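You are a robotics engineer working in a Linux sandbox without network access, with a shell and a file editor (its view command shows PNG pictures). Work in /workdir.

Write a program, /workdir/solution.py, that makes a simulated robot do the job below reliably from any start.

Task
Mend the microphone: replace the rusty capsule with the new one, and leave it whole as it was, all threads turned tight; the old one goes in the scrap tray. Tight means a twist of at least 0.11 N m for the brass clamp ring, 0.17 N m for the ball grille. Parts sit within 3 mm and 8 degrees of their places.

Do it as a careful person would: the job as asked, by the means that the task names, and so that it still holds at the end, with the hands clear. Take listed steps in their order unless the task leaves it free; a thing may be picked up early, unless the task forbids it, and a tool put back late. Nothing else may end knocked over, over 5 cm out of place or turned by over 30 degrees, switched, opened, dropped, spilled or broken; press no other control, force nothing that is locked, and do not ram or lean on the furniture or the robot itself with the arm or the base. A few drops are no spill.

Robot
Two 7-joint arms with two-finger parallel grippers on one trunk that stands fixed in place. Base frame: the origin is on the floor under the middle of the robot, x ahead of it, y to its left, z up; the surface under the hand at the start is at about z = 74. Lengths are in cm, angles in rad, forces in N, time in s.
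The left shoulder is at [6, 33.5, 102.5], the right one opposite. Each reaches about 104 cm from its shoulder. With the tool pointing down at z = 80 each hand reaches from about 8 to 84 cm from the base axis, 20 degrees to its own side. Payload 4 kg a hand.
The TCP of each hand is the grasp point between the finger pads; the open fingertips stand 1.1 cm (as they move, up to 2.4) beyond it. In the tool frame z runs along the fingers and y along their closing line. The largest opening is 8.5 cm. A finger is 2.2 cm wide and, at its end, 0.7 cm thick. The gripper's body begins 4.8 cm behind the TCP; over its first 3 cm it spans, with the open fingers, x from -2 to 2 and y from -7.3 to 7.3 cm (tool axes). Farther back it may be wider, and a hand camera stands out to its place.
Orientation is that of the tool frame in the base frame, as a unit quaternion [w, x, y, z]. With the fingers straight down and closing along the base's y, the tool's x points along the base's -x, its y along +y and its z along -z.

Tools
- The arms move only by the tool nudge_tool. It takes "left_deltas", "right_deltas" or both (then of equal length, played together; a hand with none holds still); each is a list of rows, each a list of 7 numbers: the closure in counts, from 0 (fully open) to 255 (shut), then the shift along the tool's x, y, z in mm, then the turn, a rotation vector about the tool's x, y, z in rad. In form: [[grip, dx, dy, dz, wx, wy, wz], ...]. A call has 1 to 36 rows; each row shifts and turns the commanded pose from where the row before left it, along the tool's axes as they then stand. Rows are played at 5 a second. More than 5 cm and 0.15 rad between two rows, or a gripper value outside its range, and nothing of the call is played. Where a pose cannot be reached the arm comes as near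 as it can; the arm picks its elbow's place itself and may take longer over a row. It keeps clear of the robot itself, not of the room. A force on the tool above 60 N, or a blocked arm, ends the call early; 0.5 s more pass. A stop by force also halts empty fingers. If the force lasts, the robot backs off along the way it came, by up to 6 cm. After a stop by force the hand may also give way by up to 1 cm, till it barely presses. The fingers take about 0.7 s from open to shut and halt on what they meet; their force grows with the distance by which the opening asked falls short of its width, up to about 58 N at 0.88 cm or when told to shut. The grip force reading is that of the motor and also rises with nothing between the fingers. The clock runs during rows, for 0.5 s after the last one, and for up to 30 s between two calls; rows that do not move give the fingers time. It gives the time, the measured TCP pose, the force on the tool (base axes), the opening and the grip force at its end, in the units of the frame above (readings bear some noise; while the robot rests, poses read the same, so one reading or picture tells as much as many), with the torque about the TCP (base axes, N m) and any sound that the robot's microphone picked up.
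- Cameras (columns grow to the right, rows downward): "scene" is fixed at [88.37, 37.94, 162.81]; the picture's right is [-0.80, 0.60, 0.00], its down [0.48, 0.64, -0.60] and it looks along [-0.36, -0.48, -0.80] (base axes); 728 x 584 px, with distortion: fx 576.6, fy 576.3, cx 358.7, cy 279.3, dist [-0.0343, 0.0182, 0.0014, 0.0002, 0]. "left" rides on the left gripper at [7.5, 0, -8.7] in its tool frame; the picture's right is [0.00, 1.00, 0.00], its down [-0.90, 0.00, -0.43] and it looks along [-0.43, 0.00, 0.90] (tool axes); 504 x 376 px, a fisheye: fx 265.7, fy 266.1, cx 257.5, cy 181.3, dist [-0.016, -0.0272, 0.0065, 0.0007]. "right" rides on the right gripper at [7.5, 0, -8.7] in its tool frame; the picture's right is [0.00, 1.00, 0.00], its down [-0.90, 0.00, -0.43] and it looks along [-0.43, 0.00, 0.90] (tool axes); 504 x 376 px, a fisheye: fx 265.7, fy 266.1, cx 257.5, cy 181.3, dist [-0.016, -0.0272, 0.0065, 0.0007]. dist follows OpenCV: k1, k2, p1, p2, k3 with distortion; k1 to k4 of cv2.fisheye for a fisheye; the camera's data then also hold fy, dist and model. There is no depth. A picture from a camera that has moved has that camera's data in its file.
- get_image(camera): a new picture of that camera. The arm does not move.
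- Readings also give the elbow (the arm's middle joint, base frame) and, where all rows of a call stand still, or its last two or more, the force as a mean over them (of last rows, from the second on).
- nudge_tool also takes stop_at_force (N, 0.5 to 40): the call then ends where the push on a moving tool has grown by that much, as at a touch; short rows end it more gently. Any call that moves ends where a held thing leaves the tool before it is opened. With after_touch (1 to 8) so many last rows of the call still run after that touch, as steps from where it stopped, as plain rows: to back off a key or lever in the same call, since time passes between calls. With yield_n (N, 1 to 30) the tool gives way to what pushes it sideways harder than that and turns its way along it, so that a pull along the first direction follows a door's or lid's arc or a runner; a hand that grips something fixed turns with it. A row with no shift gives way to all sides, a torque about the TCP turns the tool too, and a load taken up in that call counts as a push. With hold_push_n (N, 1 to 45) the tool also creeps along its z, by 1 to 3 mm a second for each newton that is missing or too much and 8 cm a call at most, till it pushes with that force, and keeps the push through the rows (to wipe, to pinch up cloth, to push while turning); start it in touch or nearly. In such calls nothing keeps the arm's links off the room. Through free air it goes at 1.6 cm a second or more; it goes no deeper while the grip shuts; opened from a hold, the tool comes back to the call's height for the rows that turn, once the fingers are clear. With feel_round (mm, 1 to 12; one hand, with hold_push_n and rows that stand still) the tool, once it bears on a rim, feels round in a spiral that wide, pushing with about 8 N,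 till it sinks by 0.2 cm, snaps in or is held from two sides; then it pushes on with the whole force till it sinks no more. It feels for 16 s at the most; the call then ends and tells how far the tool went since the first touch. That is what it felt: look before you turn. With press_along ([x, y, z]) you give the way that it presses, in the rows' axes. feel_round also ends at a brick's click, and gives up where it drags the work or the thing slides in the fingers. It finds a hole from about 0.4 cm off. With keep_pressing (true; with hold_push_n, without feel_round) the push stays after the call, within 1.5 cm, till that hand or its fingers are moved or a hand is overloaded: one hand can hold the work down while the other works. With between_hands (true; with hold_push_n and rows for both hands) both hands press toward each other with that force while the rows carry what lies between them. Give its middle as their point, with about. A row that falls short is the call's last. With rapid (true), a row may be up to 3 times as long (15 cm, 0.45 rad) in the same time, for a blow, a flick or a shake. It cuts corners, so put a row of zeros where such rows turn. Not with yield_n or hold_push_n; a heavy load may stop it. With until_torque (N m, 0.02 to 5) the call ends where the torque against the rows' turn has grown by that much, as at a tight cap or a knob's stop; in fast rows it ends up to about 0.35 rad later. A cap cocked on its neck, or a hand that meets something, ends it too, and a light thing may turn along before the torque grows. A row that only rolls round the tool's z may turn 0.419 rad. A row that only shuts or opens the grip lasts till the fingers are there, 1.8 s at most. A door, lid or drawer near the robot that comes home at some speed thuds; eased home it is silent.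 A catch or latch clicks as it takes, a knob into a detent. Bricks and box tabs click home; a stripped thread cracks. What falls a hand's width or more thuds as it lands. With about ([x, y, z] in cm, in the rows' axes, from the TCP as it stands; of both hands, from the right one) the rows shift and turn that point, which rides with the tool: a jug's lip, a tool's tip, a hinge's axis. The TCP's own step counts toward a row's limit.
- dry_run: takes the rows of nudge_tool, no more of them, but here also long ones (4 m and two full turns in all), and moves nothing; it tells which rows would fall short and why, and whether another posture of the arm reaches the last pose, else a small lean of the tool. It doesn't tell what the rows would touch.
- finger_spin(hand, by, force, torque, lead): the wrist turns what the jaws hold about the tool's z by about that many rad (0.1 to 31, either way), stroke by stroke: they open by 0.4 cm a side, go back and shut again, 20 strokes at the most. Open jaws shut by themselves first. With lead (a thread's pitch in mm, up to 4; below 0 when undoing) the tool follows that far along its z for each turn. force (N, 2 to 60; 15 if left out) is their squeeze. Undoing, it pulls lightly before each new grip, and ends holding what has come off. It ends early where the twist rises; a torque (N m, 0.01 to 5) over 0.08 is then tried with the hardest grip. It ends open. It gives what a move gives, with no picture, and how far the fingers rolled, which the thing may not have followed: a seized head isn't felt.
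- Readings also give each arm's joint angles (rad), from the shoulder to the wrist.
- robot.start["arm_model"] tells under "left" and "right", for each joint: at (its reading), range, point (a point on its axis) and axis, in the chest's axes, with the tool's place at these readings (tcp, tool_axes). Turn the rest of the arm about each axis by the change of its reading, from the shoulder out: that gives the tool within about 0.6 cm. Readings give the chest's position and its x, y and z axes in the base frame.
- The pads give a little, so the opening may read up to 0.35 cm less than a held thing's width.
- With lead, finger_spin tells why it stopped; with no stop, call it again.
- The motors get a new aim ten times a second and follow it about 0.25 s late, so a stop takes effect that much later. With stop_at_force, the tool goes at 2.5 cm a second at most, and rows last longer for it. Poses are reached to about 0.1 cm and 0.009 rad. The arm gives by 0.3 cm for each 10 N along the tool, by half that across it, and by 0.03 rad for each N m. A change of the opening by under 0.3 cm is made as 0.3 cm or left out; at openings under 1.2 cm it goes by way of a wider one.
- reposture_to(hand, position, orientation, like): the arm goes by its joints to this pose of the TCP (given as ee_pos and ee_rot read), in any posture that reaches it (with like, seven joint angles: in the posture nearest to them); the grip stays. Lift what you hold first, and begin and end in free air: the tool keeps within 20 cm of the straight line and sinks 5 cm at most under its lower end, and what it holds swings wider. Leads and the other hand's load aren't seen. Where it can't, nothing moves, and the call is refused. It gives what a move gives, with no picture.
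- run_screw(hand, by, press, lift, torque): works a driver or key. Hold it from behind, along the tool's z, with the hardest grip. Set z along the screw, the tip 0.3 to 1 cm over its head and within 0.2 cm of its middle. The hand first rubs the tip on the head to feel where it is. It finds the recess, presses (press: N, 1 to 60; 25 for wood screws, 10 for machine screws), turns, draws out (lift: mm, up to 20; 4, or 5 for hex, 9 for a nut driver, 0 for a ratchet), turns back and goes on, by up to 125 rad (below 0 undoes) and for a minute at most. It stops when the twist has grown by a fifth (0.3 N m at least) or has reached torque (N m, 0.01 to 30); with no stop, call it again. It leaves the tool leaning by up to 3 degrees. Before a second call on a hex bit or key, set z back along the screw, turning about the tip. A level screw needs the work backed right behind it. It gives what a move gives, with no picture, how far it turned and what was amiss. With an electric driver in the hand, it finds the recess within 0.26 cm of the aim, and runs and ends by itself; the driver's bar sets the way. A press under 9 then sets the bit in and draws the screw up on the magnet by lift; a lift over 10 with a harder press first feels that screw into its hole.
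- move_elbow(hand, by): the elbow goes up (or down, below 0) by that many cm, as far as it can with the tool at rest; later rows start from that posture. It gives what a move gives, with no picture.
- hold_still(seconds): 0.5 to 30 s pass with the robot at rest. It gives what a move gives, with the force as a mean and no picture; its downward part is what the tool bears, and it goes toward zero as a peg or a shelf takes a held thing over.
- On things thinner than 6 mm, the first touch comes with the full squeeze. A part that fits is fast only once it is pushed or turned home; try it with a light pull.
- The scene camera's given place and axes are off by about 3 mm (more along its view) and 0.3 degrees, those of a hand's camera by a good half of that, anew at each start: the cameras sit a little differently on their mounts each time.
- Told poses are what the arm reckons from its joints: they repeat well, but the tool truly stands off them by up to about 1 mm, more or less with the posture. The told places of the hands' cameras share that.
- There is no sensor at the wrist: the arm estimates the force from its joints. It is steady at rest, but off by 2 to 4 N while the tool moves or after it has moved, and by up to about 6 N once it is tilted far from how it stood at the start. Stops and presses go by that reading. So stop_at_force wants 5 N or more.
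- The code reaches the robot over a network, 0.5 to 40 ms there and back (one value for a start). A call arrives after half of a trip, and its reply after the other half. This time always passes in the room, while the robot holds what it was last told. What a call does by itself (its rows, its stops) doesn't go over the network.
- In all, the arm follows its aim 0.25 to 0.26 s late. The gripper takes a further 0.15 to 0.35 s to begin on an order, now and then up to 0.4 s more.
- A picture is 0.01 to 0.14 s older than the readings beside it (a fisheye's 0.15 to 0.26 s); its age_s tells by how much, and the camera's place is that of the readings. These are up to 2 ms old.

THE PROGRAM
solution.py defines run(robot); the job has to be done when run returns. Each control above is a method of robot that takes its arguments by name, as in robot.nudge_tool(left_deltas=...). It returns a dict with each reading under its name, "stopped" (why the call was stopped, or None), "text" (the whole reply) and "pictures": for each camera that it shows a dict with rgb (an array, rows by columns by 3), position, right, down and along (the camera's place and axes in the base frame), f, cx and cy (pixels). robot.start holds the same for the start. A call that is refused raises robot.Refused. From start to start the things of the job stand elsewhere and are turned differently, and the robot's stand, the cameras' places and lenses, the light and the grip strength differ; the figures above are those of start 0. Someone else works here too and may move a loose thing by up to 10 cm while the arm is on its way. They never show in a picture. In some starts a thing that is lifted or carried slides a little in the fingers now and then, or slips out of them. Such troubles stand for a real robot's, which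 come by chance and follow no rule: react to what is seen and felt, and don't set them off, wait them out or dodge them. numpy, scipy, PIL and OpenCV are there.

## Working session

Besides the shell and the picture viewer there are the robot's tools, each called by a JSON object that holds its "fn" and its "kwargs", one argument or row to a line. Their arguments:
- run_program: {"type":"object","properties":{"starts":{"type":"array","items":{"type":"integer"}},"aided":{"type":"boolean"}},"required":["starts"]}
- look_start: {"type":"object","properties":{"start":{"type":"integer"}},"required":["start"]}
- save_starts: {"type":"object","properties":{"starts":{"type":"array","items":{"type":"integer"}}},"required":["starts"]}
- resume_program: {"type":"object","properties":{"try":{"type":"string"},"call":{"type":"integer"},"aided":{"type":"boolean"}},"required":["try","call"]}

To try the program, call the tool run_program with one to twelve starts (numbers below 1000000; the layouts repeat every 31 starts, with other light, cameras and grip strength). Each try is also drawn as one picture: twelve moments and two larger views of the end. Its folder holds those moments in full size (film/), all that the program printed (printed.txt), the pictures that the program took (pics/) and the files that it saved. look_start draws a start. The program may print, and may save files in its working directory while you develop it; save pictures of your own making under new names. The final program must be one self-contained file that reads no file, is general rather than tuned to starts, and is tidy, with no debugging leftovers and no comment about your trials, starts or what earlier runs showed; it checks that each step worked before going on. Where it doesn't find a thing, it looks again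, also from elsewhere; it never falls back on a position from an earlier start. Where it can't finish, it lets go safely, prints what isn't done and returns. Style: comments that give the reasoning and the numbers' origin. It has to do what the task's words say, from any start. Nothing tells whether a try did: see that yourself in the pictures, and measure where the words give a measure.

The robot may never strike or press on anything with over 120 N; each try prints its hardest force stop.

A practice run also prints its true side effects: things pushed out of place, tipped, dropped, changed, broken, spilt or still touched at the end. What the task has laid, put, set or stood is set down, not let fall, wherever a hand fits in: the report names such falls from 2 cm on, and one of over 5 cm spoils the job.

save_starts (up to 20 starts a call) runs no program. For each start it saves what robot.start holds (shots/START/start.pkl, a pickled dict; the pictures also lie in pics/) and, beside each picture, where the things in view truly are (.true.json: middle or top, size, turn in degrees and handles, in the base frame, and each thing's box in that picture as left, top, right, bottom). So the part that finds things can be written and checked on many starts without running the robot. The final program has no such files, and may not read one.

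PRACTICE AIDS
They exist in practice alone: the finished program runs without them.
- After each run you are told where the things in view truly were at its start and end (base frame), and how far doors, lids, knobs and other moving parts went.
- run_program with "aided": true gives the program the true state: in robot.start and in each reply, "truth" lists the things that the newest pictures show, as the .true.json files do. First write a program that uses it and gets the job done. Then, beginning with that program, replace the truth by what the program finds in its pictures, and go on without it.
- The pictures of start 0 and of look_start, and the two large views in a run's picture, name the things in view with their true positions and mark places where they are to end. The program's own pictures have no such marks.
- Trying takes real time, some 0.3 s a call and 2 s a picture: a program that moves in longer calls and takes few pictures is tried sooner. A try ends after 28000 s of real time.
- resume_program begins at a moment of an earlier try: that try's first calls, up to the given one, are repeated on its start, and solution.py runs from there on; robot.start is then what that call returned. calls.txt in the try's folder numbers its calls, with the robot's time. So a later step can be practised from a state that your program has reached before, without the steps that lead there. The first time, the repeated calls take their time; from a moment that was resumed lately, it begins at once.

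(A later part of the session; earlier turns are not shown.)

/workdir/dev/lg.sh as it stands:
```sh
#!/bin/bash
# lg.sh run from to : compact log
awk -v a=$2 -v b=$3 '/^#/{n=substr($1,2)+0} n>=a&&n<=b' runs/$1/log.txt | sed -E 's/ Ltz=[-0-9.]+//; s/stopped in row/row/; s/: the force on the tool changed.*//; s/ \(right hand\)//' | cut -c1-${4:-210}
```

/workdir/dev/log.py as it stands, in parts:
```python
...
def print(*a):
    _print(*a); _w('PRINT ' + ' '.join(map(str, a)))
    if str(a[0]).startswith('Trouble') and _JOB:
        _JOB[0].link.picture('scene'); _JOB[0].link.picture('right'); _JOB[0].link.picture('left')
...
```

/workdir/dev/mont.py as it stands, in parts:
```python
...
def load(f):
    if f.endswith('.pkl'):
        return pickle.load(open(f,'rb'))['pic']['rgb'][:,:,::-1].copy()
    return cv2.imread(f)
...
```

```bash
cd /workdir && cat src/d_job.py
```

```text
# --------------------------------------------------------------------------------------- the job

HOLD_Z = 83.3  # the left hand's grip: clear of the stand below and of the right fingers above
HANDLE_WIDTH = 3.17  # at that height
SIDEWAYS = np.array([-np.pi / 2, 0, 0])  # the lean that points the left fingers toward -y
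LEFT_REST = Pose([45, 42, 115], np.pi / 2, np.zeros(3))  # clear of the tray and the leaflet
FRONT = -np.pi  # the yaw that puts the right camera in front, away from the leaflet
OVER_LEAFLET = 110.0  # the leaflet stands between robot and microphone, and is 26.5 cm high
OVER_GRILLE = 95.5  # with the TCP here the fingertips clear the whole microphone
CLEAR = 93.0  # the foot of a carried part is then 1.2 cm over the opened microphone
PITCH = 0.09  # of both threads, which are two to two and a half turns long
TIGHT = {RING: 0.11, GRILLE: 0.17}  # as the task asks


class Job:
    def __init__(self, robot):
        self.link = Link(robot)
        self.left, self.right = self.link.arms
        self.camera = np.array([7.5, 0.0, -8.7])  # the right camera's place in the tool's axes
        self.places = {}  # where the things on the table were last seen or left
        self.stack = [NECK, OLD, RING, FILTER, GRILLE]  # what is on the microphone
        self.axis = None  # the microphone's axis, as the right arm reckons places
        self.held = None  # the part that the right hand carries
        self.unused = True  # the new capsule hasn't left its block yet
        self.way_in = []  # the poses by which the left hand has come to the handle
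        self.hold_z = None  # the left hand's height while it holds the handle
        self.left_offset = np.zeros(2)  # what the left arm reckons differently

    # Looking

    def look(self):
        # The picture's own place is up to 1.5 mm off the TCP's reading, by which the arm is steered.
        picture = self.link.picture("right")
        return View(picture, self.right.place + self.right.axes @ self.camera)

    def travel(self, xy, z=None, yaw=FRONT, jaws=None):
        """Take the right hand up, across at a height that clears everything in front of the leaflet, and down to z."""
        here = self.right.aim.place
        top = CLEAR + self.held.hold if self.held else OVER_GRILLE
        top = max(top, z or top) if self.axis is not None else OVER_LEAFLET
        rise = [Pose(at(here, top)), Pose()] if here[2] < top - 0.3 else []
        sink = [Pose(at(xy, z))] if z and z < top else []
        self.right.go(*rise, Pose(at(xy, top), yaw, jaws=jaws), *sink)

    def spot(self, view, thing):
        """A thing's fit in a view, or None. From afar, the new capsule is told by its block."""
        fit = None if thing is NEW and self.unused else view.find(thing)
        if fit is None and thing is NEW and (block := view.find(BLOCK)):
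            self.places[BLOCK] = block.place[:2]
            return block._replace(place=at(block.place, IN_BLOCK))
        return fit

    def lookouts(self, thing):
        """Places from which to look for a thing, the likeliest first; 5 cm short, so the fingers don't hide it."""
        if thing in self.places:
            yield self.places[thing] - (5 * (thing is TRAY), 0), None
        if fit := self.spot(View(self.link.picture("scene")), thing):
            yield fit.place[:2], None
        middle = np.array([60.0, 0.0]) if self.axis is None else self.axis
        for offset in ((0, -15), (0, 8), (-2, -35), (8, -20)):
            yield middle + offset, 103

    def search(self, thing):
        for xy, z in self.lookouts(thing):
            if self.axis is not None:
                xy = np.array([max(xy[0], self.axis[0] - 9), xy[1]])  # keep off the leaflet
            self.travel(xy, z, jaws=None if self.held else OPEN)
            view = self.look()
            if fit := self.spot(view, thing):
                self.places[thing] = fit.place[:2]
                return fit, view
        raise Trouble(f"the {thing.name} wasn't found")

    def survey(self):
        """Find stand, block and tray roughly, and bring the right hand over the microphone."""
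        for camera in ("scene", "left", "right"):  # the last is the most exact
            view = View(self.link.robot.start["pictures"][camera])
            self.places.update({thing: fit.place[:2] for thing in (STAND, BLOCK, TRAY) if (fit := view.find(thing))})
        if BLOCK in self.places:
            self.places[NEW] = self.places[BLOCK]
        self.left.go(LEFT_REST)
        if STAND not in self.places:
            self.search(STAND)
        self.travel(self.places[STAND], 100, 0.0)
        self.axis = self.places[STAND]

    def see_stand(self, view, leeway):
        stand = view.find(STAND)
        if stand is None or length(stand.place[:2] - self.axis) > leeway:
            self.axis = self.places[STAND] = (stand or self.search(STAND)[0]).place[:2]
            raise Trouble("the microphone isn't where it was")
        return stand

    def see_head(self, view, xy):
        head = self.stack[-1]
        fit = view.fit(head.shape, at(xy, head.seat), reach=0.7)
        if fit.quality < 0.3:
            raise Trouble(f"the {head.name} wasn't seen on the microphone")
        return fit.place[:2]

    def calibrate(self):
        """Two looks from opposite sides: their mean is the axis, half their difference the camera's error.

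        The camera's error in height shows in the size of the stand's foot.
        """
        views, feet = [], []
        for yaw in (0.0, FRONT):
            self.travel(self.axis, 94.5, yaw, jaws=OPEN)
            views.append(self.look())
            feet.append(views[-1].fit(STAND.shape, self.see_stand(views[-1], 2.0).place, lift=True).place)
            self.axis = np.mean(feet, 0)[:2]
        lower = np.mean(feet, 0)[2] - TABLE
        for view in views:
            view.eye -= lower * UP
        first, second = (self.see_head(view, foot) for view, foot in zip(views, feet))
        self.axis = self.places[STAND] = (first + second) / 2
        self.camera += self.right.axes.T @ at(self.axis - second, -lower)

    # Holding the handle

    def beside(self, gap, z=HOLD_Z, lean=SIDEWAYS):
        return Pose(at(self.axis + self.left_offset + (0, gap), z), np.pi / 2, lean)

    def steady(self):
        """Grip the handle from the left, while the right camera watches that it stays where and as it is."""
        if self.hold_z:
            return
        left = self.left
        self.calibrate()
        for leg in ([self.beside(20, 110, SIDEWAYS / 2), self.beside(12, 96)], [self.beside(5)]):
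            self.way_in += leg
            left.go(*leg)
            self.see_stand(self.look(), 1.0)
        left.go(self.beside(0), Pose(jaws=HANDLE_WIDTH + 0.6), step=2)
        if not left.squeeze(HANDLE_WIDTH, HARD):
            raise Trouble("the left hand missed the handle")
        self.link.strength = float(left.reading("finger_force"))
        upright = self.axis
        self.axis = self.see_head(self.look(), upright)
        for _ in range(2):
            if length(self.axis - upright) > 0.12:
                # The grip has tipped the handle; the head follows the hand about one to one.
                left.play(Pose(left.aim.place + at(upright - self.axis, 0), lean=SIDEWAYS))
                self.axis = self.see_head(self.look(), upright)
        self.left_offset = left.place[:2] - (self.axis + upright) / 2
        self.hold_z = left.place[2]

    def press_handle(self, force):
        """Press the handle into its stand; held sideways, the left hand gives by 0.055 cm a newton."""
        self.left.play(Pose(at(self.left.aim.place, self.hold_z - 0.055 * force), lean=self.left.aim.lean))

    def release(self):
        left = self.left
        if self.hold_z:
            self.press_handle(0)
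        self.hold_z = None
        if self.way_in:
            left.go(Pose(jaws=OPEN))
            left.go(*self.way_in[::-1], LEFT_REST)
        self.way_in = []

    # Parts on the table

    def grip(self, part, force):
        if not self.right.squeeze(part.width, force):
            raise Trouble(f"the {part.name} wasn't gripped")

    def check_held(self):
        if not self.right.holds(self.held.width):
            raise Trouble(f"the {self.held.name} has left the fingers")

    def free_spot(self, view):
        """The nearest place to the right of the microphone with room for a part and the open hand."""
        def far(xy):
            return np.linalg.norm(PLAN - xy, axis=2)

        bare = cv2.morphologyEx((view.plan(view.table) > 0.5).astype(np.uint8), cv2.MORPH_CLOSE, np.ones((3, 3), np.uint8))
        room = cv2.distanceTransform(bare, cv2.DIST_L2, 5) * CELL
        # The open hand is 7.3 cm wide to each side, the grille 2.6 cm; the camera stands out by 10 cm.
        crowd = np.maximum(0, 10.5 - np.min([far(xy) for xy in self.places.values()], 0)) + np.maximum(0, 5.5 - room)
        stretch = far(self.right.shoulder[:2])
        cost = far(self.axis) + 8 * crowd + np.maximum(0, stretch - 62)
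        cost[(room < 3.5) | (far(self.axis) < 15) | (stretch > 69) | (PLAN[..., 0] < self.axis[0] - 6)
             | (PLAN[..., 1] > self.axis[1] - 6)] = np.inf
        if not np.isfinite(cost.min()):
            raise Trouble("there is no free place on the table")
        return PLAN[np.unravel_index(cost.argmin(), cost.shape)]

    def set_down(self, place):
        """Lower the carried part till its foot meets something at about that place, and let go."""
        arm, part = self.right, self.held
        lean = arm.lean_for(place + (part.hold + 2) * UP)
        tcp = place + rot(lean) @ (part.hold * UP)
        arm.go(Pose(tcp + 8 * UP, lean=lean), Pose(tcp + 2.8 * UP, lean=lean))
        self.check_held()
        self.look()
        touched = arm.play(arm.raised(-3.8), step=0.35, stop_at_force=5)
        self.check_held()
        if not touched or arm.place[2] > tcp[2] + 1.6:
            raise Trouble(f"the {part.name} found no floor")
        arm.play(Pose(jaws=part.width + 1.6))
        self.held, self.places[part] = None, place[:2]

    def park(self):
        self.travel(self.axis + (-3, -18))
        self.check_held()
        spot = self.free_spot(self.look())
        self.right.go(Pose(at(spot, self.right.aim.place[2])))
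        self.set_down(at(spot, TABLE))

    def clearance(self, part, xy, yaw):
        """The room left by the open hand's links (6 cm to each side) and its camera, over a part at this yaw."""
        out, across = axes_of(Pose(yaw=yaw, lean=np.zeros(3))).T[:2, :2]
        links = xy + np.outer(np.linspace(-6, 6, 13), across)
        rooms = [np.linalg.norm(links - place, axis=1).min() - 1.5 - thing.width / 2
                 for thing, place in self.places.items() if thing not in (part, BLOCK, STAND, TRAY)]
        return min(rooms + [np.linalg.norm(links - self.axis, axis=1).min() - 6, length(xy + 8.5 * out - self.axis) - 6])

    def fetch(self, part):
        arm = self.right
        (place, *_), view = self.search(part)
        for other in set(self.places) & {GRILLE, FILTER, RING} - {part}:
            if fit := view.find(other):
                self.places[other] = fit.place[:2]
        rooms = {i: min(1.0, self.clearance(part, place[:2], FRONT + i * np.pi / 6)) for i in (0, 1, -1, 2, -2, 3, -3)}
        first = max(rooms, key=rooms.get)
        self.travel(place, place[2] + part.hold + 4, FRONT + first * np.pi / 6)
        fit = self.look().fit(part.shape, place)
        if fit.quality < part.least:
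            raise Trouble(f"the {part.name} isn't where it was")
        tcp = fit.place + part.hold * UP
        if arm.play(Pose(at(tcp, arm.aim.place[2]), jaws=part.width + 2), Pose(tcp), step=0.5, stop_at_force=10):
            raise Trouble(f"the fingers met something at the {part.name}")
        # Two grips at right angles put the part on the tool's axis.
        second = next((i for i in (first + 3, first - 3) if rooms.get(i, 0) > 0.3), None)
        if second is not None:
            self.grip(part, LIGHT)
            arm.play(Pose(jaws=part.width + 1.2), Pose(yaw=FRONT + second * np.pi / 6))
        self.grip(part, HARD if part in (OLD, NEW) else FIRM)
        self.held, self.unused = part, self.unused and part is not NEW
        del self.places[part]
        self.look()
        arm.go(arm.raised(3), step=1.5)
        self.check_held()

    # Taking apart

    def straddle(self, part, yaw):
        self.travel(self.axis, yaw=yaw, jaws=part.width + 2)
        if self.right.play(Pose(at(self.axis, part.seat + part.hold)), step=0.5, stop_at_force=12):
            raise Trouble(f"the fingers met something at the {part.name}")

    def unscrew(self, part):
        arm, left = self.right, self.left
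        self.press_handle(8)
        self.straddle(part, arm.yaw_at(-ROLL_END + 0.2))
        z, turned = part.seat + part.hold, 0.0
        for stroke in range(7):
            self.grip(part, FIRM if stroke < 4 else HARD)
            gap = arm.place[2] - left.place[2]
            end = arm.yaw_at(ROLL_END)
            turned += end - arm.aim.yaw
            rise = PITCH * (end - arm.aim.yaw) / (2 * np.pi)
            z += rise
            # Drawn up by 1.5 mm, the part rises as it leaves its thread; resting on it, it would catch.
            turn = [Pose(at(self.axis, z - rise + 0.15), arm.aim.yaw + 0.25), Pose(at(self.axis, z + 0.15), end)]
            pull = [Pose(at(self.axis, z + 0.45))] if turned > 3 * np.pi else []
            arm.play(*turn, *pull)
            if arm.place[2] - left.place[2] - gap > rise + 0.3:
                return
            arm.go(Pose(at(self.axis, z)), Pose(jaws=part.width + 1.2), Pose(yaw=arm.yaw_at(-ROLL_END)))
        raise Trouble(f"the {part.name} doesn't come off")

    def unplug(self, part):
        """Pull the hands apart in steps of about 5 N, till the capsule follows freely."""
        arm, left = self.right, self.left
        self.straddle(part, FRONT)
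        self.grip(part, HARD)
        z, rest = arm.place[2], arm.force[2]
        self.link.sounds = ""
        for _ in range(10):
            self.link.play({arm: arm.path([arm.raised(0.25)], 0.126), left: left.path([left.raised(-0.25)], 0.126)})
            if "pop" in self.link.sounds or (arm.place[2] - z > 0.6 and rest - arm.force[2] < 5):
                return self.press_handle(0)
        raise Trouble(f"the {part.name} doesn't come out")

    def take_off(self, part):
        arm = self.right
        self.steady()
        if part in TIGHT:
            self.unscrew(part)
        elif part is FILTER:
            self.straddle(part, FRONT)
            self.grip(part, FIRM)
        else:
            self.unplug(part)
        if arm.play(Pose(at(self.axis, CLEAR + part.hold)), step=0.5, stop_at_force=12) and arm.holds(part.width):
            raise Trouble(f"the {part.name} is still fast")
        self.held = self.stack.pop()
        self.check_held()

    def remove(self, part):
        if part in self.stack:
            self.take_off(part)
            self.park()

    def in_tray(self, view, tray):
        """Whether something of a capsule's size lies on the tray's red floor."""
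        inside = (np.abs((PLAN - tray.place[:2]) @ tray.turn[:2, :2]) < (5.8, 3.8)).all(2)
        return np.sum(inside & (view.plan(view.colours["red"], TRAY_FLOOR + 1) < 0.5)) * CELL ** 2 > 1.5

    def find_tray(self):
        """Look for the tray, then again from nearer, till two looks agree."""
        for _ in range(3):
            tray, _ = self.search(TRAY)
            self.travel(tray.place[:2] - (3, 0), 88)
            near = self.look().find(TRAY)
            if near and length(near.place - tray.place) < 1.5:
                return near
        raise Trouble("the scrap tray doesn't stay in one place")

    def scrap(self):
        if OLD in self.stack:
            self.take_off(OLD)
        self.release()  # the tray lies under the left arm
        if not self.held:
            self.fetch(OLD)
        self.set_down(at(self.find_tray().place, TRAY_FLOOR))
        tray, view = self.search(TRAY)
        if not self.in_tray(view, tray):
            raise Trouble("the rusty capsule isn't in the tray")

    # Putting together

    def feel_round(self, force):
        arm = self.right
        arm.play(Pose(), Pose(), hold_push_n=force, feel_round=4)
        self.check_held()

    def lower_on(self, part, yaw):
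        """Lower the carried part along the axis till it bears on its thread or seat, up to 0.3 cm over its place."""
        arm = self.right
        self.travel(self.axis, yaw=yaw)
        self.check_held()
        foot = arm.place + part.hold * arm.axes[:, 2]
        if length(self.look().fit(part.shape, foot, reach=1.0).place - foot) > 0.45:
            raise Trouble(f"the {part.name} has slid in the fingers")
        top = max(under.seat + under.height for under in self.stack)
        arm.go(Pose(at(self.axis, top + part.hold + 0.6)), step=1.5)
        self.link.picture("left")
        arm.play(Pose(at(self.axis, (top + part.seat) / 2 + part.hold)), Pose(at(self.axis, part.seat + part.hold - 0.6)),
                 step=0.3, stop_at_force=6)
        self.check_held()
        self.link.picture("left")
        if arm.place[2] > part.seat + part.hold + 0.5:
            self.feel_round(10)
            self.link.picture("left")
        if arm.place[2] > part.seat + part.hold + 0.5:
            raise Trouble(f"the {part.name} doesn't go down")
        self.stack.append(part)
        self.held = None

    def push_home(self):
        """Press in steps of about 5 N till the capsule snaps in; that takes up to 45 N."""
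        arm = self.right
        start, rest = arm.aim.place, arm.force[2]
        for _ in range(12):
            if "snap" in self.link.sounds or arm.force[2] - rest > 45:
                break
            arm.play(arm.raised(-0.3), step=0.15)
        arm.play(Pose(start), Pose(jaws=NEW.width + 2))
        return "snap" in self.link.sounds

    def plug_in(self):
        self.link.sounds = ""
        self.lower_on(NEW, self.right.aim.yaw)
        if self.push_home():
            return
        # A weak grip slides down the capsule; the shut fingertips can push on its top instead.
        top = NEW.seat + NEW.height + 2.4
        self.right.go(Pose(at(self.axis, top + 1.5)), Pose(jaws=0))
        self.right.play(Pose(at(self.axis, top - 0.5)), step=0.3, stop_at_force=6)
        if not self.push_home():
            raise Trouble("the new capsule doesn't snap in")

    def screw_on(self, part):
        arm, left = self.right, self.left
        self.lower_on(part, 0.0)
        z, turned = arm.place[2], 0.0
        for _ in range(12):
            start, end = arm.aim.yaw, arm.yaw_at(-ROLL_END)
            sink = PITCH * (start - end) / (2 * np.pi)
            # While the arm moves, its torque reading wanders by up to 0.2 N m, so a stop proves nothing.
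            if arm.play(Pose(at(self.axis, z - 0.12)), Pose(at(self.axis, z - 0.12 - sink), end), until_torque=0.25):
                arm.play(Pose(yaw=arm.aim.yaw - 0.12), roll=0.04)
            turned += start - arm.aim.yaw
            z -= PITCH * (start - arm.aim.yaw) / (2 * np.pi)
            # At rest, the twist is what both arms lose as the jaws open; that is good to 0.03 N m.
            loaded = arm.twist - left.twist
            arm.play(Pose(jaws=part.width + 1.2))
            twist = (loaded - arm.twist + left.twist) / 2
            print(f"{part.name}: {turned:.1f} rad, {twist:.2f} N m")
            if twist > TIGHT[part] + 0.08:
                if turned < 2.5 * np.pi:
                    raise Trouble(f"the {part.name} has jammed after {turned:.1f} rad")
                return
            if arm.aim.yaw - end < 2:
                arm.go(Pose(at(self.axis, z), arm.yaw_at(ROLL_END)))
            self.grip(part, LIGHT if part is GRILLE else FIRM)
        raise Trouble(f"the {part.name} doesn't get tight")

    def mount(self, part):
        self.steady()
        self.remove(part)  # after a failed try it comes off again, for a fresh grip on the table
        self.fetch(part)
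        if part in TIGHT:
            self.screw_on(part)
        elif part is FILTER:
            self.lower_on(part, self.right.aim.yaw)
            self.right.play(Pose(jaws=part.width + 2))
        else:
            self.plug_in()

    # The whole

    def recover(self):
        """Get the right hand empty and clear, and find out what has become of the part it carried."""
        arm, part = self.right, self.held
        if not self.hold_z:
            self.release()
        if part and arm.holds(part.width):
            return self.park()
        self.held = None
        arm.play(Pose(jaws=min(OPEN, arm.opening + 2)))
        if self.axis is not None:
            self.travel(arm.aim.place, yaw=arm.aim.yaw)
        if part:
            self.places[part] = arm.aim.place[:2]
            if self.hold_z and length(self.places[part] - self.axis) < 2:
                self.straddle(part, FRONT)
                if arm.squeeze(part.width, FIRM):
                    self.stack.append(part)
                arm.play(Pose(jaws=part.width + 2))

    def attempt(self, step, *arguments):
        for count in range(5):
            try:
                if count:
                    self.recover()
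                step(*arguments)
                return True
            except Trouble as trouble:
                print(f"Trouble: {trouble}.")
        return False

    def leave(self):
        self.recover()
        self.release()
        if self.axis is not None:
            self.travel(self.axis + (0, -10), 103, jaws=OPEN)

    def run(self):
        steps = [("finding the microphone", self.survey)]
        steps += [(f"taking off the {part.name}", self.remove, part) for part in (GRILLE, FILTER, RING)]
        steps += [("putting the rusty capsule in the tray", self.scrap)]
        steps += [(f"fitting the {part.name}", self.mount, part) for part in (NEW, RING, FILTER, GRILLE)]
        while steps and self.attempt(*steps[0][1:]):
            steps.pop(0)
        if not self.attempt(self.leave):
            steps.append(["taking the hands clear"])
        print("Not done: " + ", ".join(step[0] for step in steps) if steps else "The microphone is mended.")


def run(robot):
    Job(robot).run()
```

```bash
cd /workdir && dev/lg.sh 023_start43 150 230 330; cat dev/ov.py dev/mont.py; ls runs/023_start43 | head -100
```

```text
#150 t=288.0 (35) mount:ring/screw_on:ring R p=[59.14,6.07,90.28] j7=-2.52 f=[-1.2,0.2,2.0] tz=0.03 w=3.12 ff=47.3 Lz=83.35 Lfz=-1.2 TRUTH N[59.1,6.0,89.3]y103t0 R[59.1,6.0,88.4]y-36t0 H[59.0,6.0,82.0]y91t0
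#151 t=289.3 (6) mount:ring/screw_on:ring R p=[59.16,6.03,90.22] j7=-2.52 f=[-0.3,-0.1,1.2] tz=-0.09 w=4.4 ff=0.0 Lz=83.35 Lfz=-0.3 TRUTH N[59.1,6.0,89.3]y103t1 R[59.1,6.0,88.4]y-36t1 H[59.0,6.0,82.0]y91t1
PRINT clamp ring: 10.6 rad, 0.04 N m
#152 t=295.2 (21) mount:ring/screw_on:ring R p=[59.19,6.07,90.19] j7=2.50 f=[-1.3,1.3,1.0] tz=0.06 w=4.4 ff=0.1 Lz=83.35 Lfz=-0.4
#153 t=297.0 (7) mount:ring/screw_on:ring/grip:ring R p=[59.2,6.02,90.21] j7=2.50 f=[-1.2,1.4,0.7] tz=0.05 w=3.16 ff=47.8 Lz=83.35 Lfz=-0.5
#154 t=301.5 (19) mount:ring/screw_on:ring R p=[59.13,6.07,90.18] j7=0.68 f=[0.1,-0.7,0.6] tz=0.03 w=3.12 ff=46.0 Lz=83.35 Lfz=-2.2 STOP row 12: the torque grew by the amount asked; the commanded pose is now the measured one TRUTH N[59.1,6.0,89.3]y103t0 R[59.1,6.0,88.3]y-144t1 H[59.0,6.0,82.0]y91t0
#155 t=302.7 (5) mount:ring/screw_on:ring R p=[59.11,6.03,90.18] j7=0.58 f=[0.8,0.8,0.5] tz=0.28 w=3.12 ff=46.7 Lz=83.34 Lfz=-1.8 TRUTH N[59.1,6.0,89.3]y102t0 R[59.1,6.0,88.3]y-150t0 H[59.0,6.0,82.0]y90t0
#156 t=303.9 (5) mount:ring/screw_on:ring R p=[59.13,5.94,90.15] j7=0.57 f=[-0.1,-0.4,1.2] tz=0.02 w=4.44 ff=0.0 Lz=83.35 Lfz=-2.3 TRUTH N[59.1,6.1,89.3]y102t1 R[59.1,6.1,88.3]y-149t1 H[59.1,6.0,82.0]y90t1
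PRINT clamp ring: 12.6 rad, 0.24 N m
#157 t=306.8 (15) mount:filter/fetch:filter/search/travel R p=[54.26,-18.82,95.45] j7=-0.16 f=[0.1,-1.5,-1.2] tz=0.04 w=8.53 ff=0.1 Lz=83.35 Lfz=-2.2
#158 PIC right mount:filter/fetch:filter/search 
     find pop filter [ 54.14 -18.77  74.  ] q=1.00
     find ball grille [54.26 -8.16 74.  ] q=0.51
#159 t=308.9 (9) mount:filter/fetch:filter/travel R p=[54.26,-18.88,80.73] j7=0.34 f=[-0.4,0.1,0.6] tz=0.07 w=8.53 ff=0.0 Lz=83.35 Lfz=-2.7 TRUTH N[59.1,6.1,89.3]y102t0 R[59.1,6.1,88.3]y-149t0 H[59.0,6.0,82.0]y90t0
#160 PIC right mount:filter/fetch:filter 
     fit fetch [ 54.14 -18.77  74.  ] -> [ 54.23 -18.82  74.  ] q=1.00
#161 t=311.3 (12) mount:filter/fetch:filter R p=[54.25,-18.91,76.7] j7=0.34 f=[-1.5,0.4,-0.6] tz=0.08 w=5.24 ff=0.1 Lz=83.35 Lfz=-2.5
#162 t=313.2 (12) mount:filter/fetch:filter/grip:filter R p=[54.3,-18.87,76.75] j7=0.34 f=[-1.8,0.8,-2.7] tz=0.06 w=2.81 ff=3.0 Lz=83.35 Lfz=-2.9 STOP row 1: the held thing left the tool; the commanded pose is now the measured one TRUTH F[54.2,-18.9,75.4]y84t0 N[59.1,6.1,89.3]y102t1 R[59.1,6.1,88.3]y-149t1 H[59.0,6.0,82.0]y90t1
PRINT Trouble: the pop filter wasn't gripped.
#163 PIC scene  
#164 PIC right  
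#165 PIC left  N[59.1,6.1,89.3]y102t0 R[59.1,6.1,88.3]y-149t0 H[59.0,6.0,82.0]y90t0
#166 t=314.4 (6) recover R p=[54.3,-18.87,76.76] j7=0.34 f=[-1.9,0.9,-2.7] tz=0.05 w=4.8 ff=0.0 Lz=83.35 Lfz=-2.7 TRUTH N[59.1,6.1,89.3]y102t1 R[59.1,6.1,88.3]y-149t1 H[59.0,6.0,82.0]y90t1
#167 t=316.3 (10) recover/travel R p=[54.25,-18.86,95.55] j7=0.30 f=[1.4,-1.5,0.0] tz=0.18 w=4.8 ff=0.0 Lz=83.35 Lfz=-2.8 TRUTH N[59.1,6.1,89.3]y102t0 R[59.1,6.1,88.3]y-149t0 H[59.0,6.0,82.0]y90t0
#168 t=317.4 (5) mount:filter/fetch:filter/search/travel R p=[54.09,-18.77,95.55] j7=-0.18 f=[-0.6,0.3,-0.5] tz=0.15 w=8.48 ff=0.1 Lz=83.35 Lfz=-2.6
#169 PIC right mount:filter/fetch:filter/search 
     find pop filter [ 54.24 -18.92  74.  ] q=1.00
     find ball grille [54.32 -8.19 74.  ] q=0.48
#170 t=319.6 (9) mount:filter/fetch:filter/travel R p=[54.36,-18.95,80.74] j7=0.33 f=[0.0,0.8,1.5] tz=0.19 w=8.48 ff=0.2 Lz=83.35 Lfz=-2.3 TRUTH N[59.1,6.1,89.3]y102t1 R[59.1,6.1,88.3]y-149t1 H[59.0,6.0,82.0]y90t1
#171 PIC right mount:filter/fetch:filter 
     fit fetch [ 54.24 -18.92  74.  ] -> [ 54.42 -18.91  74.  ] q=1.00
#172 t=322.1 (10) mount:filter/fetch:filter R p=[54.41,-18.9,76.77] j7=0.34 f=[0.8,0.0,1.5] tz=0.19 w=5.2 ff=0.1 Lz=83.35 Lfz=-2.4
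#173 t=323.2 (4) mount:filter/fetch:filter/grip:filter R p=[54.42,-18.88,76.79] j7=0.33 f=[0.5,-0.6,0.2] tz=0.14 w=2.56 ff=4.8 Lz=83.35 Lfz=-2.5 TRUTH F[54.2,-19.0,75.4]y86t0
PRINT Trouble: the pop filter wasn't gripped.
#174 PIC scene  
#175 PIC right  
#176 PIC left  
#177 t=324.6 (5) recover R p=[54.42,-18.87,76.8] j7=0.33 f=[0.6,-0.8,-0.3] tz=0.13 w=4.52 ff=0.1 Lz=83.35 Lfz=-2.6
#178 t=326.5 (6) recover/travel R p=[54.42,-18.86,95.53] j7=0.29 f=[-1.4,-2.2,0.5] tz=0.07 w=4.52 ff=0.1 Lz=83.35 Lfz=-2.6
#179 t=327.6 (4) mount:filter/fetch:filter/search/travel R p=[54.23,-18.94,95.47] j7=-0.18 f=[0.2,-0.6,0.4] tz=0.14 w=8.53 ff=0.2 Lz=83.35 Lfz=-2.7
#180 PIC right mount:filter/fetch:filter/search 
     find pop filter [ 54.28 -19.04  74.  ] q=1.00
     find ball grille [54.41 -8.25 74.  ] q=0.50
#181 t=329.8 (7) mount:filter/fetch:filter/travel R p=[54.32,-19.06,80.71] j7=0.32 f=[-0.3,-1.6,-0.9] tz=0.14 w=8.53 ff=0.0 Lz=83.35 Lfz=-2.2 TRUTH N[59.1,6.1,89.3]y102t0 R[59.1,6.1,88.3]y-149t0 H[59.0,6.0,82.0]y90t0
#182 PIC right mount:filter/fetch:filter N[59.1,6.1,89.3]y102t1 R[59.1,6.1,88.3]y-149t1 H[59.0,6.0,82.0]y90t1
     fit fetch [ 54.28 -19.04  74.  ] -> [ 54.4  -18.92  74.  ] q=1.00
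#183 t=332.2 (11) mount:filter/fetch:filter R p=[54.35,-18.94,76.75] j7=0.33 f=[0.0,-0.9,3.0] tz=0.1 w=5.24 ff=0.0 Lz=83.35 Lfz=-2.3
#184 t=334.0 (7) mount:filter/fetch:filter/grip:filter R p=[54.34,-18.94,76.79] j7=0.33 f=[-0.1,-1.0,2.8] tz=0.1 w=2.72 ff=3.1 Lz=83.35 Lfz=-2.1 STOP row 1: the held thing left the tool; the commanded pose is now the measured one TRUTH F[54.2,-19.0,75.4]y87t0
PRINT Trouble: the pop filter wasn't gripped.
#185 PIC scene  
#186 PIC right  
#187 PIC left  
#188 t=335.4 (5) recover R p=[54.34,-18.94,76.79] j7=0.33 f=[-0.3,-1.0,2.9] tz=0.09 w=4.72 ff=0.0 Lz=83.35 Lfz=-2.2
#189 t=337.3 (6) recover/travel R p=[54.29,-18.9,95.49] j7=0.29 f=[-1.1,0.3,-0.1] tz=0.01 w=4.72 ff=0.1 Lz=83.35 Lfz=-2.6 TRUTH N[59.1,6.1,89.3]y102t0 R[59.1,6.1,88.3]y-149t0 H[59.0,6.0,82.0]y90t0
#190 t=338.4 (3) mount:filter/fetch:filter/search/travel R p=[54.27,-19.06,95.5] j7=-0.18 f=[2.2,-0.1,0.8] tz=-0.07 w=8.53 ff=0.1 Lz=83.35 Lfz=-2.5
#191 PIC right mount:filter/fetch:filter/search 
     find pop filter [ 54.31 -19.03  74.  ] q=1.00
     find ball grille [54.35 -8.27 74.  ] q=0.51
#192 t=340.7 (8) mount:filter/fetch:filter/travel R p=[54.32,-19.04,80.76] j7=0.32 f=[-1.1,0.9,0.9] tz=-0.08 w=8.53 ff=0.0 Lz=83.35 Lfz=-2.1
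#193 PIC right mount:filter/fetch:filter 
     fit fetch [ 54.31 -19.03  74.  ] -> [ 54.27 -18.95  74.  ] q=1.00
#194 t=343.3 (12) mount:filter/fetch:filter R p=[54.27,-18.93,76.72] j7=0.32 f=[-0.5,-0.2,0.9] tz=0.14 w=5.2 ff=0.0 Lz=83.35 Lfz=-2.2
#195 t=345.3 (8) mount:filter/fetch:filter/grip:filter R p=[54.26,-18.92,76.78] j7=0.32 f=[-0.4,-0.3,0.8] tz=0.13 w=2.81 ff=2.0 Lz=83.35 Lfz=-2.2 STOP row 1: the held thing left the tool; the commanded pose is now the measured one TRUTH F[54.2,-18.9,75.4]y87t0 N[59.1,6.1,89.3]y102t1 R[59.1,6.1,88.3]y-149t1 H[59.0,6.0,82.0]y90t1
PRINT Trouble: the pop filter wasn't gripped.
#196 PIC scene  N[59.1,6.1,89.3]y102t0 R[59.1,6.1,88.3]y-149t0 H[59.0,6.0,82.0]y90t0
#197 PIC right  N[59.1,6.1,89.3]y102t1 R[59.1,6.1,88.3]y-149t1 H[59.0,6.0,82.0]y90t1
#198 PIC left  
#199 t=346.7 (6) recover R p=[54.26,-18.92,76.78] j7=0.32 f=[-0.5,-0.6,0.9] tz=0.13 w=4.84 ff=0.0 Lz=83.35 Lfz=-2.4 TRUTH N[59.1,6.1,89.3]y102t0 R[59.1,6.1,88.3]y-149t0 H[59.0,6.0,82.0]y90t0
#200 t=348.6 (8) recover/travel R p=[54.21,-18.98,95.46] j7=0.29 f=[0.3,0.3,-0.7] tz=0.14 w=4.84 ff=0.1 Lz=83.35 Lfz=-2.5
#201 t=349.7 (5) mount:filter/fetch:filter/search/travel R p=[54.28,-18.99,95.51] j7=-0.18 f=[-0.8,0.1,-0.9] tz=0.07 w=8.53 ff=0.1 Lz=83.35 Lfz=-2.1
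#202 PIC right mount:filter/fetch:filter/search N[59.1,6.1,89.3]y102t1 R[59.1,6.1,88.3]y-149t1 H[59.0,6.0,82.0]y90t1
     find pop filter [ 54.34 -18.92  74.  ] q=1.00
     find ball grille [54.4  -8.16 74.  ] q=0.52
#203 t=352.1 (9) mount:filter/fetch:filter/travel R p=[54.34,-18.94,80.73] j7=0.31 f=[1.2,-0.5,1.3] tz=0.05 w=8.53 ff=0.1 Lz=83.35 Lfz=-2.0 TRUTH F[53.8,-18.8,75.4]y87t0 N[59.1,6.1,89.3]y102t0 R[59.1,6.1,88.3]y-149t0 H[59.0,6.0,82.0]y90t0
#204 PIC right mount:filter/fetch:filter F[53.6,-18.8,75.4]y87t0
     fit fetch [ 54.34 -18.92  74.  ] -> [ 54.33 -18.88  74.  ] q=1.00
#205 t=354.9 (10) mount:filter/fetch:filter R p=[54.31,-18.91,76.71] j7=0.31 f=[0.1,-1.8,1.8] tz=0.13 w=5.24 ff=0.1 Lz=83.35 Lfz=-2.1 TRUTH F[44.8,-15.9,75.4]y73t0
#206 t=356.2 (5) mount:filter/fetch:filter/grip:filter R p=[54.31,-18.92,76.72] j7=0.31 f=[-0.1,-1.8,1.6] tz=0.14 w=2.72 ff=0.1 Lz=83.35 Lfz=-2.1
PRINT Trouble: the pop filter wasn't gripped.
#207 PIC scene  
#208 PIC right  
#209 PIC left  
#210 t=357.4 (5) leave/recover R p=[54.31,-18.92,76.72] j7=0.31 f=[0.0,-2.0,1.7] tz=0.13 w=4.72 ff=0.0 Lz=83.35 Lfz=-2.1
#211 t=359.3 (8) leave/recover/travel R p=[54.32,-18.87,95.5] j7=0.28 f=[-0.1,-0.8,-0.5] tz=0.07 w=4.72 ff=0.0 Lz=83.35 Lfz=-2.2
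#212 t=360.0 (3) leave/release/press_handle L p=[59.04,6.11,83.35] j7=2.29 f=[-2.8,1.7,-2.2] tz=0.35 w=3.16 ff=48.9
#213 t=361.5 (7) leave/release L p=[59.04,6.11,83.34] j7=2.29 f=[-2.9,1.9,-2.5] tz=0.37 w=8.53 ff=0.1 TRUTH N[59.0,6.0,89.3]y102t0 R[59.0,6.0,88.3]y-149t0
#214 t=365.7 (10) leave/release L p=[44.93,42.08,114.98] j7=1.62 f=[-1.3,-1.1,-0.5] tz=0.3 w=8.53 ff=0.0
#215 t=367.7 (4) leave/travel R p=[59.06,-3.9,102.87] j7=-0.43 f=[1.0,1.2,-0.2] tz=0.08 w=8.53 ff=0.1 Lz=114.97 Lfz=-1.0
PRINT Not done: fitting the pop filter, fitting the ball grille
end scene 
end right 
end left 
PRINT real 1863 s, cpu 11 s
import pickle,sys
exec(open('src/a_head.py').read()+open('src/b_view.py').read())
def V(f): return View(pickle.load(open(f,'rb'))['pic'])
def over(v,shape,fit,s=5,pad=12,size=None):
    P=[v.contour(p@fit.turn.T+fit.place,60)[1] for p in shape]
    A=np.vstack(P); c=(A.min(0)+A.max(0))/2; h=size or int((A.max(0)-A.min(0)).max()/2+pad)
    s=480/(2*h)
    M=np.array([[s,0,240-s*c[0]],[0,s,240-s*c[1]]])
    im=cv2.warpAffine(v.picture['rgb'][:,:,::-1].copy(),M,(480,480),flags=cv2.INTER_CUBIC)
    for p in A: cv2.circle(im,tuple(np.round(M@[*p,1]).astype(int).tolist()),1,(255,0,255),-1)
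    cv2.putText(im,f'{fit.quality:.2f}',(5,20),0,.6,(0,255,255),2)
    return im
def save(ims,cols=4):
    while len(ims)%cols: ims.append(np.zeros_like(ims[0]))
    cv2.imwrite('v/a.png',np.vstack([np.hstack(ims[i:i+cols]) for i in range(0,len(ims),cols)]))
import sys,pickle,cv2,numpy as np,glob,os
def load(f):
    if f.endswith('.pkl'):
        return pickle.load(open(f,'rb'))['pic']['rgb'][:,:,::-1].copy()
    return cv2.imread(f)
def mont(fs,out='v/a.png',cols=2,scale=2,crop=None):
    ims=[]
    for f in fs:
        im=load(f)
        if crop: im=im[crop[1]:crop[3],crop[0]:crop[2]]
        im=cv2.resize(im,None,fx=scale,fy=scale,interpolation=cv2.INTER_CUBIC if scale>1 else cv2.INTER_AREA)
        cv2.putText(im,os.path.basename(f)[:-4],(5,15),0,.5,(0,255,255),1)
        ims.append(im)
    H=max(i.shape[0] for i in ims);W=max(i.shape[1] for i in ims)
    ims=[cv2.copyMakeBorder(i,0,H-i.shape[0],0,W-i.shape[1],0) for i in ims]
    while len(ims)%cols: ims.append(np.zeros_like(ims[0]))
    cv2.imwrite(out,np.vstack([np.hstack(ims[i:i+cols]) for i in range(0,len(ims),cols)]))
if __name__=='__main__':
    import argparse
    a=argparse.ArgumentParser();a.add_argument('fs',nargs='+');a.add_argument('-c',type=int,default=2);a.add_argument('-s',type=float,default=2);a.add_argument('-r');a.add_argument('-o',default='v/a.png')
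    a=a.parse_args()
    mont(a.fs,a.o,a.c,a.s,list(map(int,a.r.split(','))) if a.r else None)
calls.txt
end_left.pkl
end_right.pkl
end_scene.pkl
film
film.png
joints.pk
log.txt
p004.pkl
p006.pkl
p008.pkl
p010.pkl
p013.pkl
p015.pkl
p029.pkl
p032.pkl
p040.pkl
p043.pkl
p059.pkl
p062.pkl
p079.pkl
p081.pkl
p083.pkl
p087.pkl
p089.pkl
p091.pkl
p093.pkl
p095.pkl
p098.pkl
p100.pkl
p102.pkl
p107.pkl
p110.pkl
p112.pkl
p114.pkl
p123.pkl
p125.pkl
p130.pkl
p133.pkl
p135.pkl
p137.pkl
p158.pkl
p160.pkl
p163.pkl
p164.pkl
p165.pkl
p169.pkl
p171.pkl
p174.pkl
p175.pkl
p176.pkl
p180.pkl
p182.pkl
p185.pkl
p186.pkl
p187.pkl
p191.pkl
p193.pkl
p196.pkl
p197.pkl
p198.pkl
p202.pkl
p204.pkl
p207.pkl
p208.pkl
p209.pkl
pics
printed.txt
solution.py
```

```bash
cd /workdir && python3 dev/mont.py runs/023_start43/p160.pkl runs/023_start43/p164.pkl runs/023_start43/p175.pkl runs/023_start43/p208.pkl -s 1.5 -c 2; dev/lg.sh 023_start43 33 47 260; cat runs/023_start43/printed.txt | tail -20
```

```text
#33 t=80.0 (12) remove:grille/park/set_down:grille R p=[54.2,-8.28,77.26] j7=-0.44 f=[1.7,-1.5,1.1] tz=0.02 w=5.24 ff=47.8 Lz=83.22 Lfz=-1.2 STOP row 11
#34 t=81.1 (6) remove:grille/park/set_down:grille R p=[54.2,-8.27,77.26] j7=-0.44 f=[2.0,-1.5,0.9] tz=0.03 w=6.8 ff=0.0 Lz=83.22 Lfz=-1.3
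#35 t=83.7 (14) remove:filter/take_off:filter/straddle:filter/travel R p=[59.27,5.97,95.5] j7=-0.62 f=[-0.1,0.2,-0.4] tz=0.14 w=5.2 ff=0.1 Lz=83.22 Lfz=-1.7
#36 t=86.0 (11) remove:filter/take_off:filter/straddle:filter R p=[59.12,5.94,91.65] j7=-0.62 f=[1.3,0.7,2.8] tz=0.19 w=5.2 ff=0.1 Lz=83.22 Lfz=-1.7
#37 t=87.8 (9) remove:filter/take_off:filter/grip:filter R p=[59.13,5.95,91.79] j7=-0.62 f=[-0.1,1.2,1.7] tz=0.1 w=3.16 ff=47.7 Lz=83.22 Lfz=-1.7
#38 t=89.9 (10) remove:filter/take_off:filter R p=[59.13,5.95,95.72] j7=-0.62 f=[1.4,1.2,-0.2] tz=0.06 w=3.16 ff=47.1 Lz=83.22 Lfz=-1.7
#39 t=92.1 (14) remove:filter/park/travel R p=[56.13,-11.96,95.76] j7=-0.38 f=[0.8,-1.9,0.8] tz=0.04 w=3.16 ff=47.3 Lz=83.22 Lfz=-1.7
#40 PIC right remove:filter/park F[56.0,-11.9,94.5]y83t0 O[59.0,6.0,89.3]y91t0
#41 t=93.2 (6) remove:filter/park R p=[54.26,-18.67,95.8] j7=-0.27 f=[-2.1,1.7,-0.2] tz=0.01 w=3.16 ff=47.7 Lz=83.22 Lfz=-1.6 TRUTH F[54.1,-18.6,94.5]y83t0
#42 t=95.4 (13) remove:filter/park/set_down:filter R p=[54.2,-18.78,79.53] j7=-0.26 f=[0.1,0.4,0.1] tz=0.1 w=3.16 ff=47.5 Lz=83.22 Lfz=-1.4 TRUTH F[54.1,-18.8,78.2]y83t0
#43 PIC right remove:filter/park/set_down:filter 
#44 t=98.1 (13) remove:filter/park/set_down:filter R p=[54.18,-18.83,76.65] j7=-0.26 f=[1.4,0.5,2.1] tz=0.15 w=3.16 ff=47.3 Lz=83.22 Lfz=-1.7 STOP row 10
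#45 t=99.2 (6) remove:filter/park/set_down:filter R p=[54.18,-18.83,76.65] j7=-0.26 f=[1.3,0.3,1.8] tz=0.15 w=4.72 ff=0.1 Lz=83.22 Lfz=-1.7
#46 t=99.9 (3) remove:ring/take_off:ring/unscrew:ring/press_handle L p=[58.95,6.02,83.22] j7=2.31 f=[-3.6,1.3,4.6] tz=0.4 w=3.16 ff=48.6 TRUTH H[59.0,6.0,82.0]y90t0
#47 t=105.2 (17) remove:ring/take_off:ring/unscrew:ring/straddle:ring/travel R p=[59.04,5.96,95.5] j7=-2.87 f=[-0.3,0.0,-0.6] tz=0.27 w=5.12 ff=0.1 Lz=83.22 Lfz=4.5
clamp ring: 1.1 rad, 0.01 N m
clamp ring: 1.9 rad, 0.03 N m
clamp ring: 5.2 rad, -0.04 N m
clamp ring: 10.6 rad, 0.04 N m
clamp ring: 12.6 rad, 0.24 N m
Trouble: the pop filter wasn't gripped.
Trouble: the pop filter wasn't gripped.
Trouble: the pop filter wasn't gripped.
Trouble: the pop filter wasn't gripped.
Trouble: the pop filter wasn't gripped.
Not done: fitting the pop filter, fitting the ball grille
real 1863 s, cpu 11 s
```

View /workdir/v/a.png

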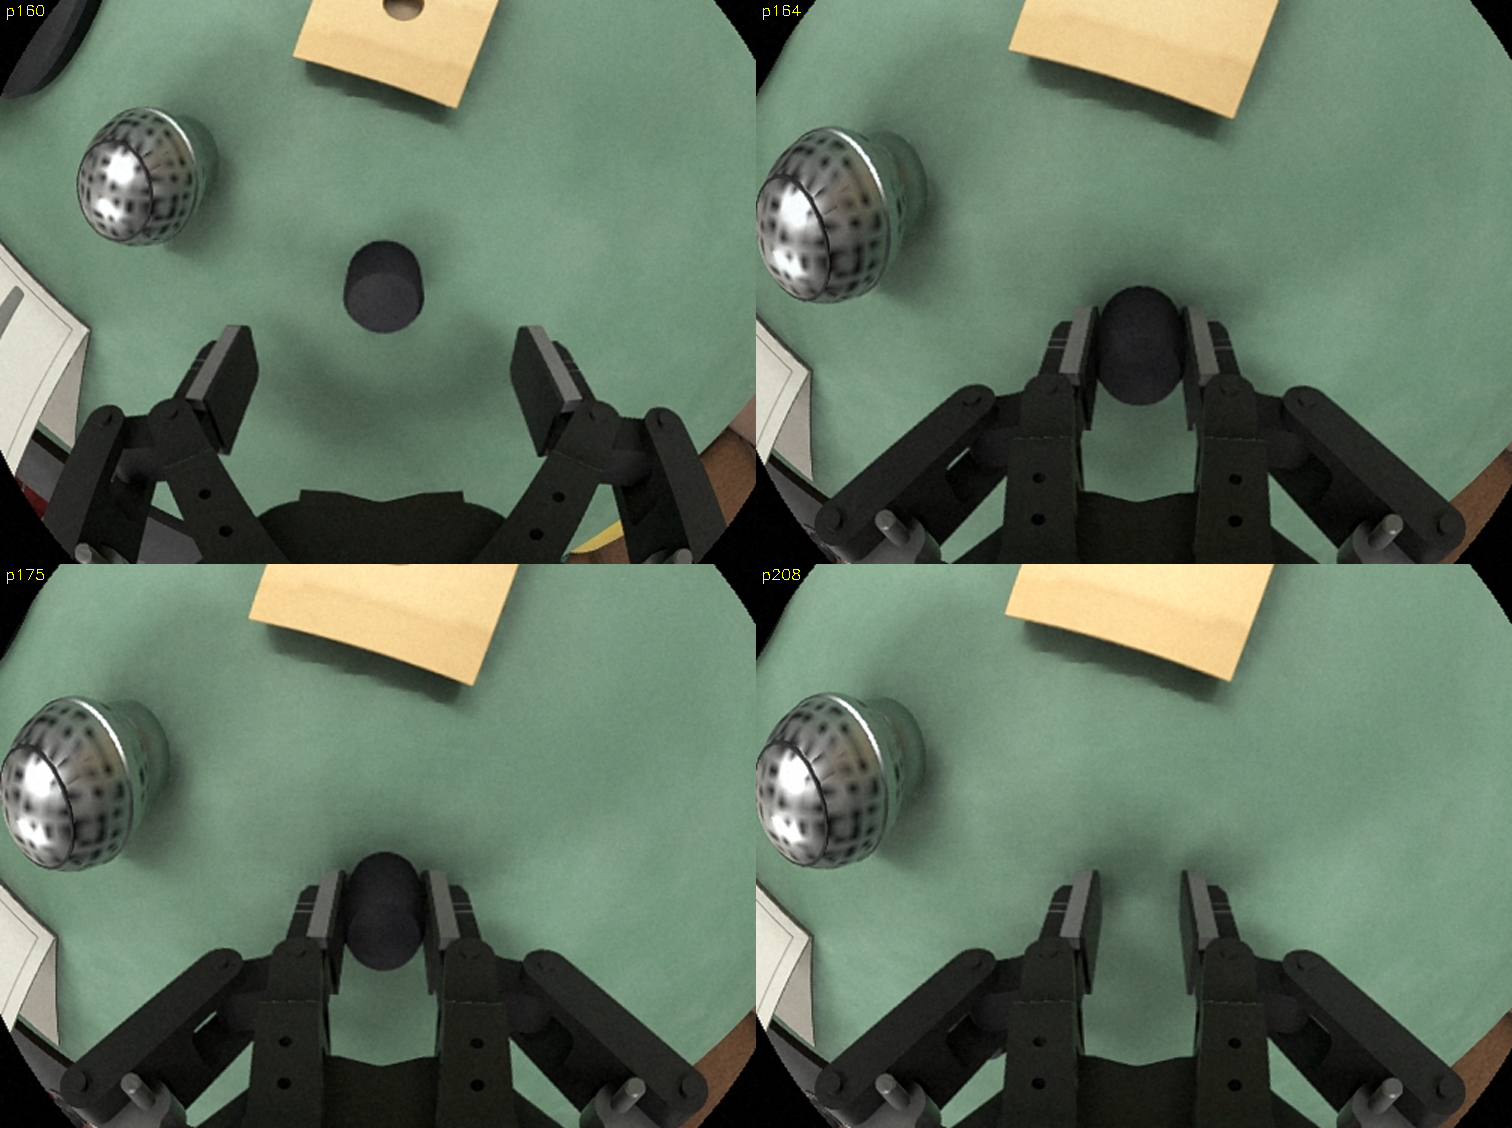

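```bash
cd /workdir && ls shots | tr '\n' ' '; ls shots/0 shots/0/pics; python3 - <<'E'
import json,glob,os
import numpy as np
for s in sorted(map(int,os.listdir('shots'))):
    f=glob.glob(f'shots/{s}/pics/*scene*.true.json')+glob.glob(f'shots/{s}/*scene*.true.json')
    t=json.load(open(f[0]))
    t=t if isinstance(t,list) else t.get('things',t)
    d={x['name']:x for x in t}
    if s==0: print(d['microphone leaflet'])
    L=d.get('microphone leaflet');H=d['service stand'];B=d.get('capsule block');T=d.get('scrap tray')
    print(s,'H',H['centre'][:2],'L',L and (L['centre'],L['yaw'],L['size']),'B',B and B['centre'][:2],'T',T and T['centre'][:2])
E
```

```text
0 1 10 11 12 13 14 15 16 17 18 19 2 20 21 22 23 24 25 26 27 28 29 3 30 4 5 6 7 8 9 shots/0:
pics
start.pkl

shots/0/pics:
000_left.json
000_left.png
000_left.true.json
000_right.json
000_right.png
000_right.true.json
000_scene.json
000_scene.png
000_scene.true.json
{'name': 'microphone leaflet', 'centre': [33.9, -12.4, 87.3], 'size': [42.0, 19.3, 26.5], 'yaw': 89.0, 'tilt': 0, 'foot_top_z': [74.0, 100.5], 'box': [325, 78, 562, 353]}Traceback (most recent call last):
  File "<stdin>", line 9, in <module>
KeyError: 'service stand'
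```

```bash
cd /workdir && python3 dev/mont.py runs/023_start43/p207.pkl runs/023_start43/end_scene.pkl -s 1.2 -c 2
```

```text
(no output)
```

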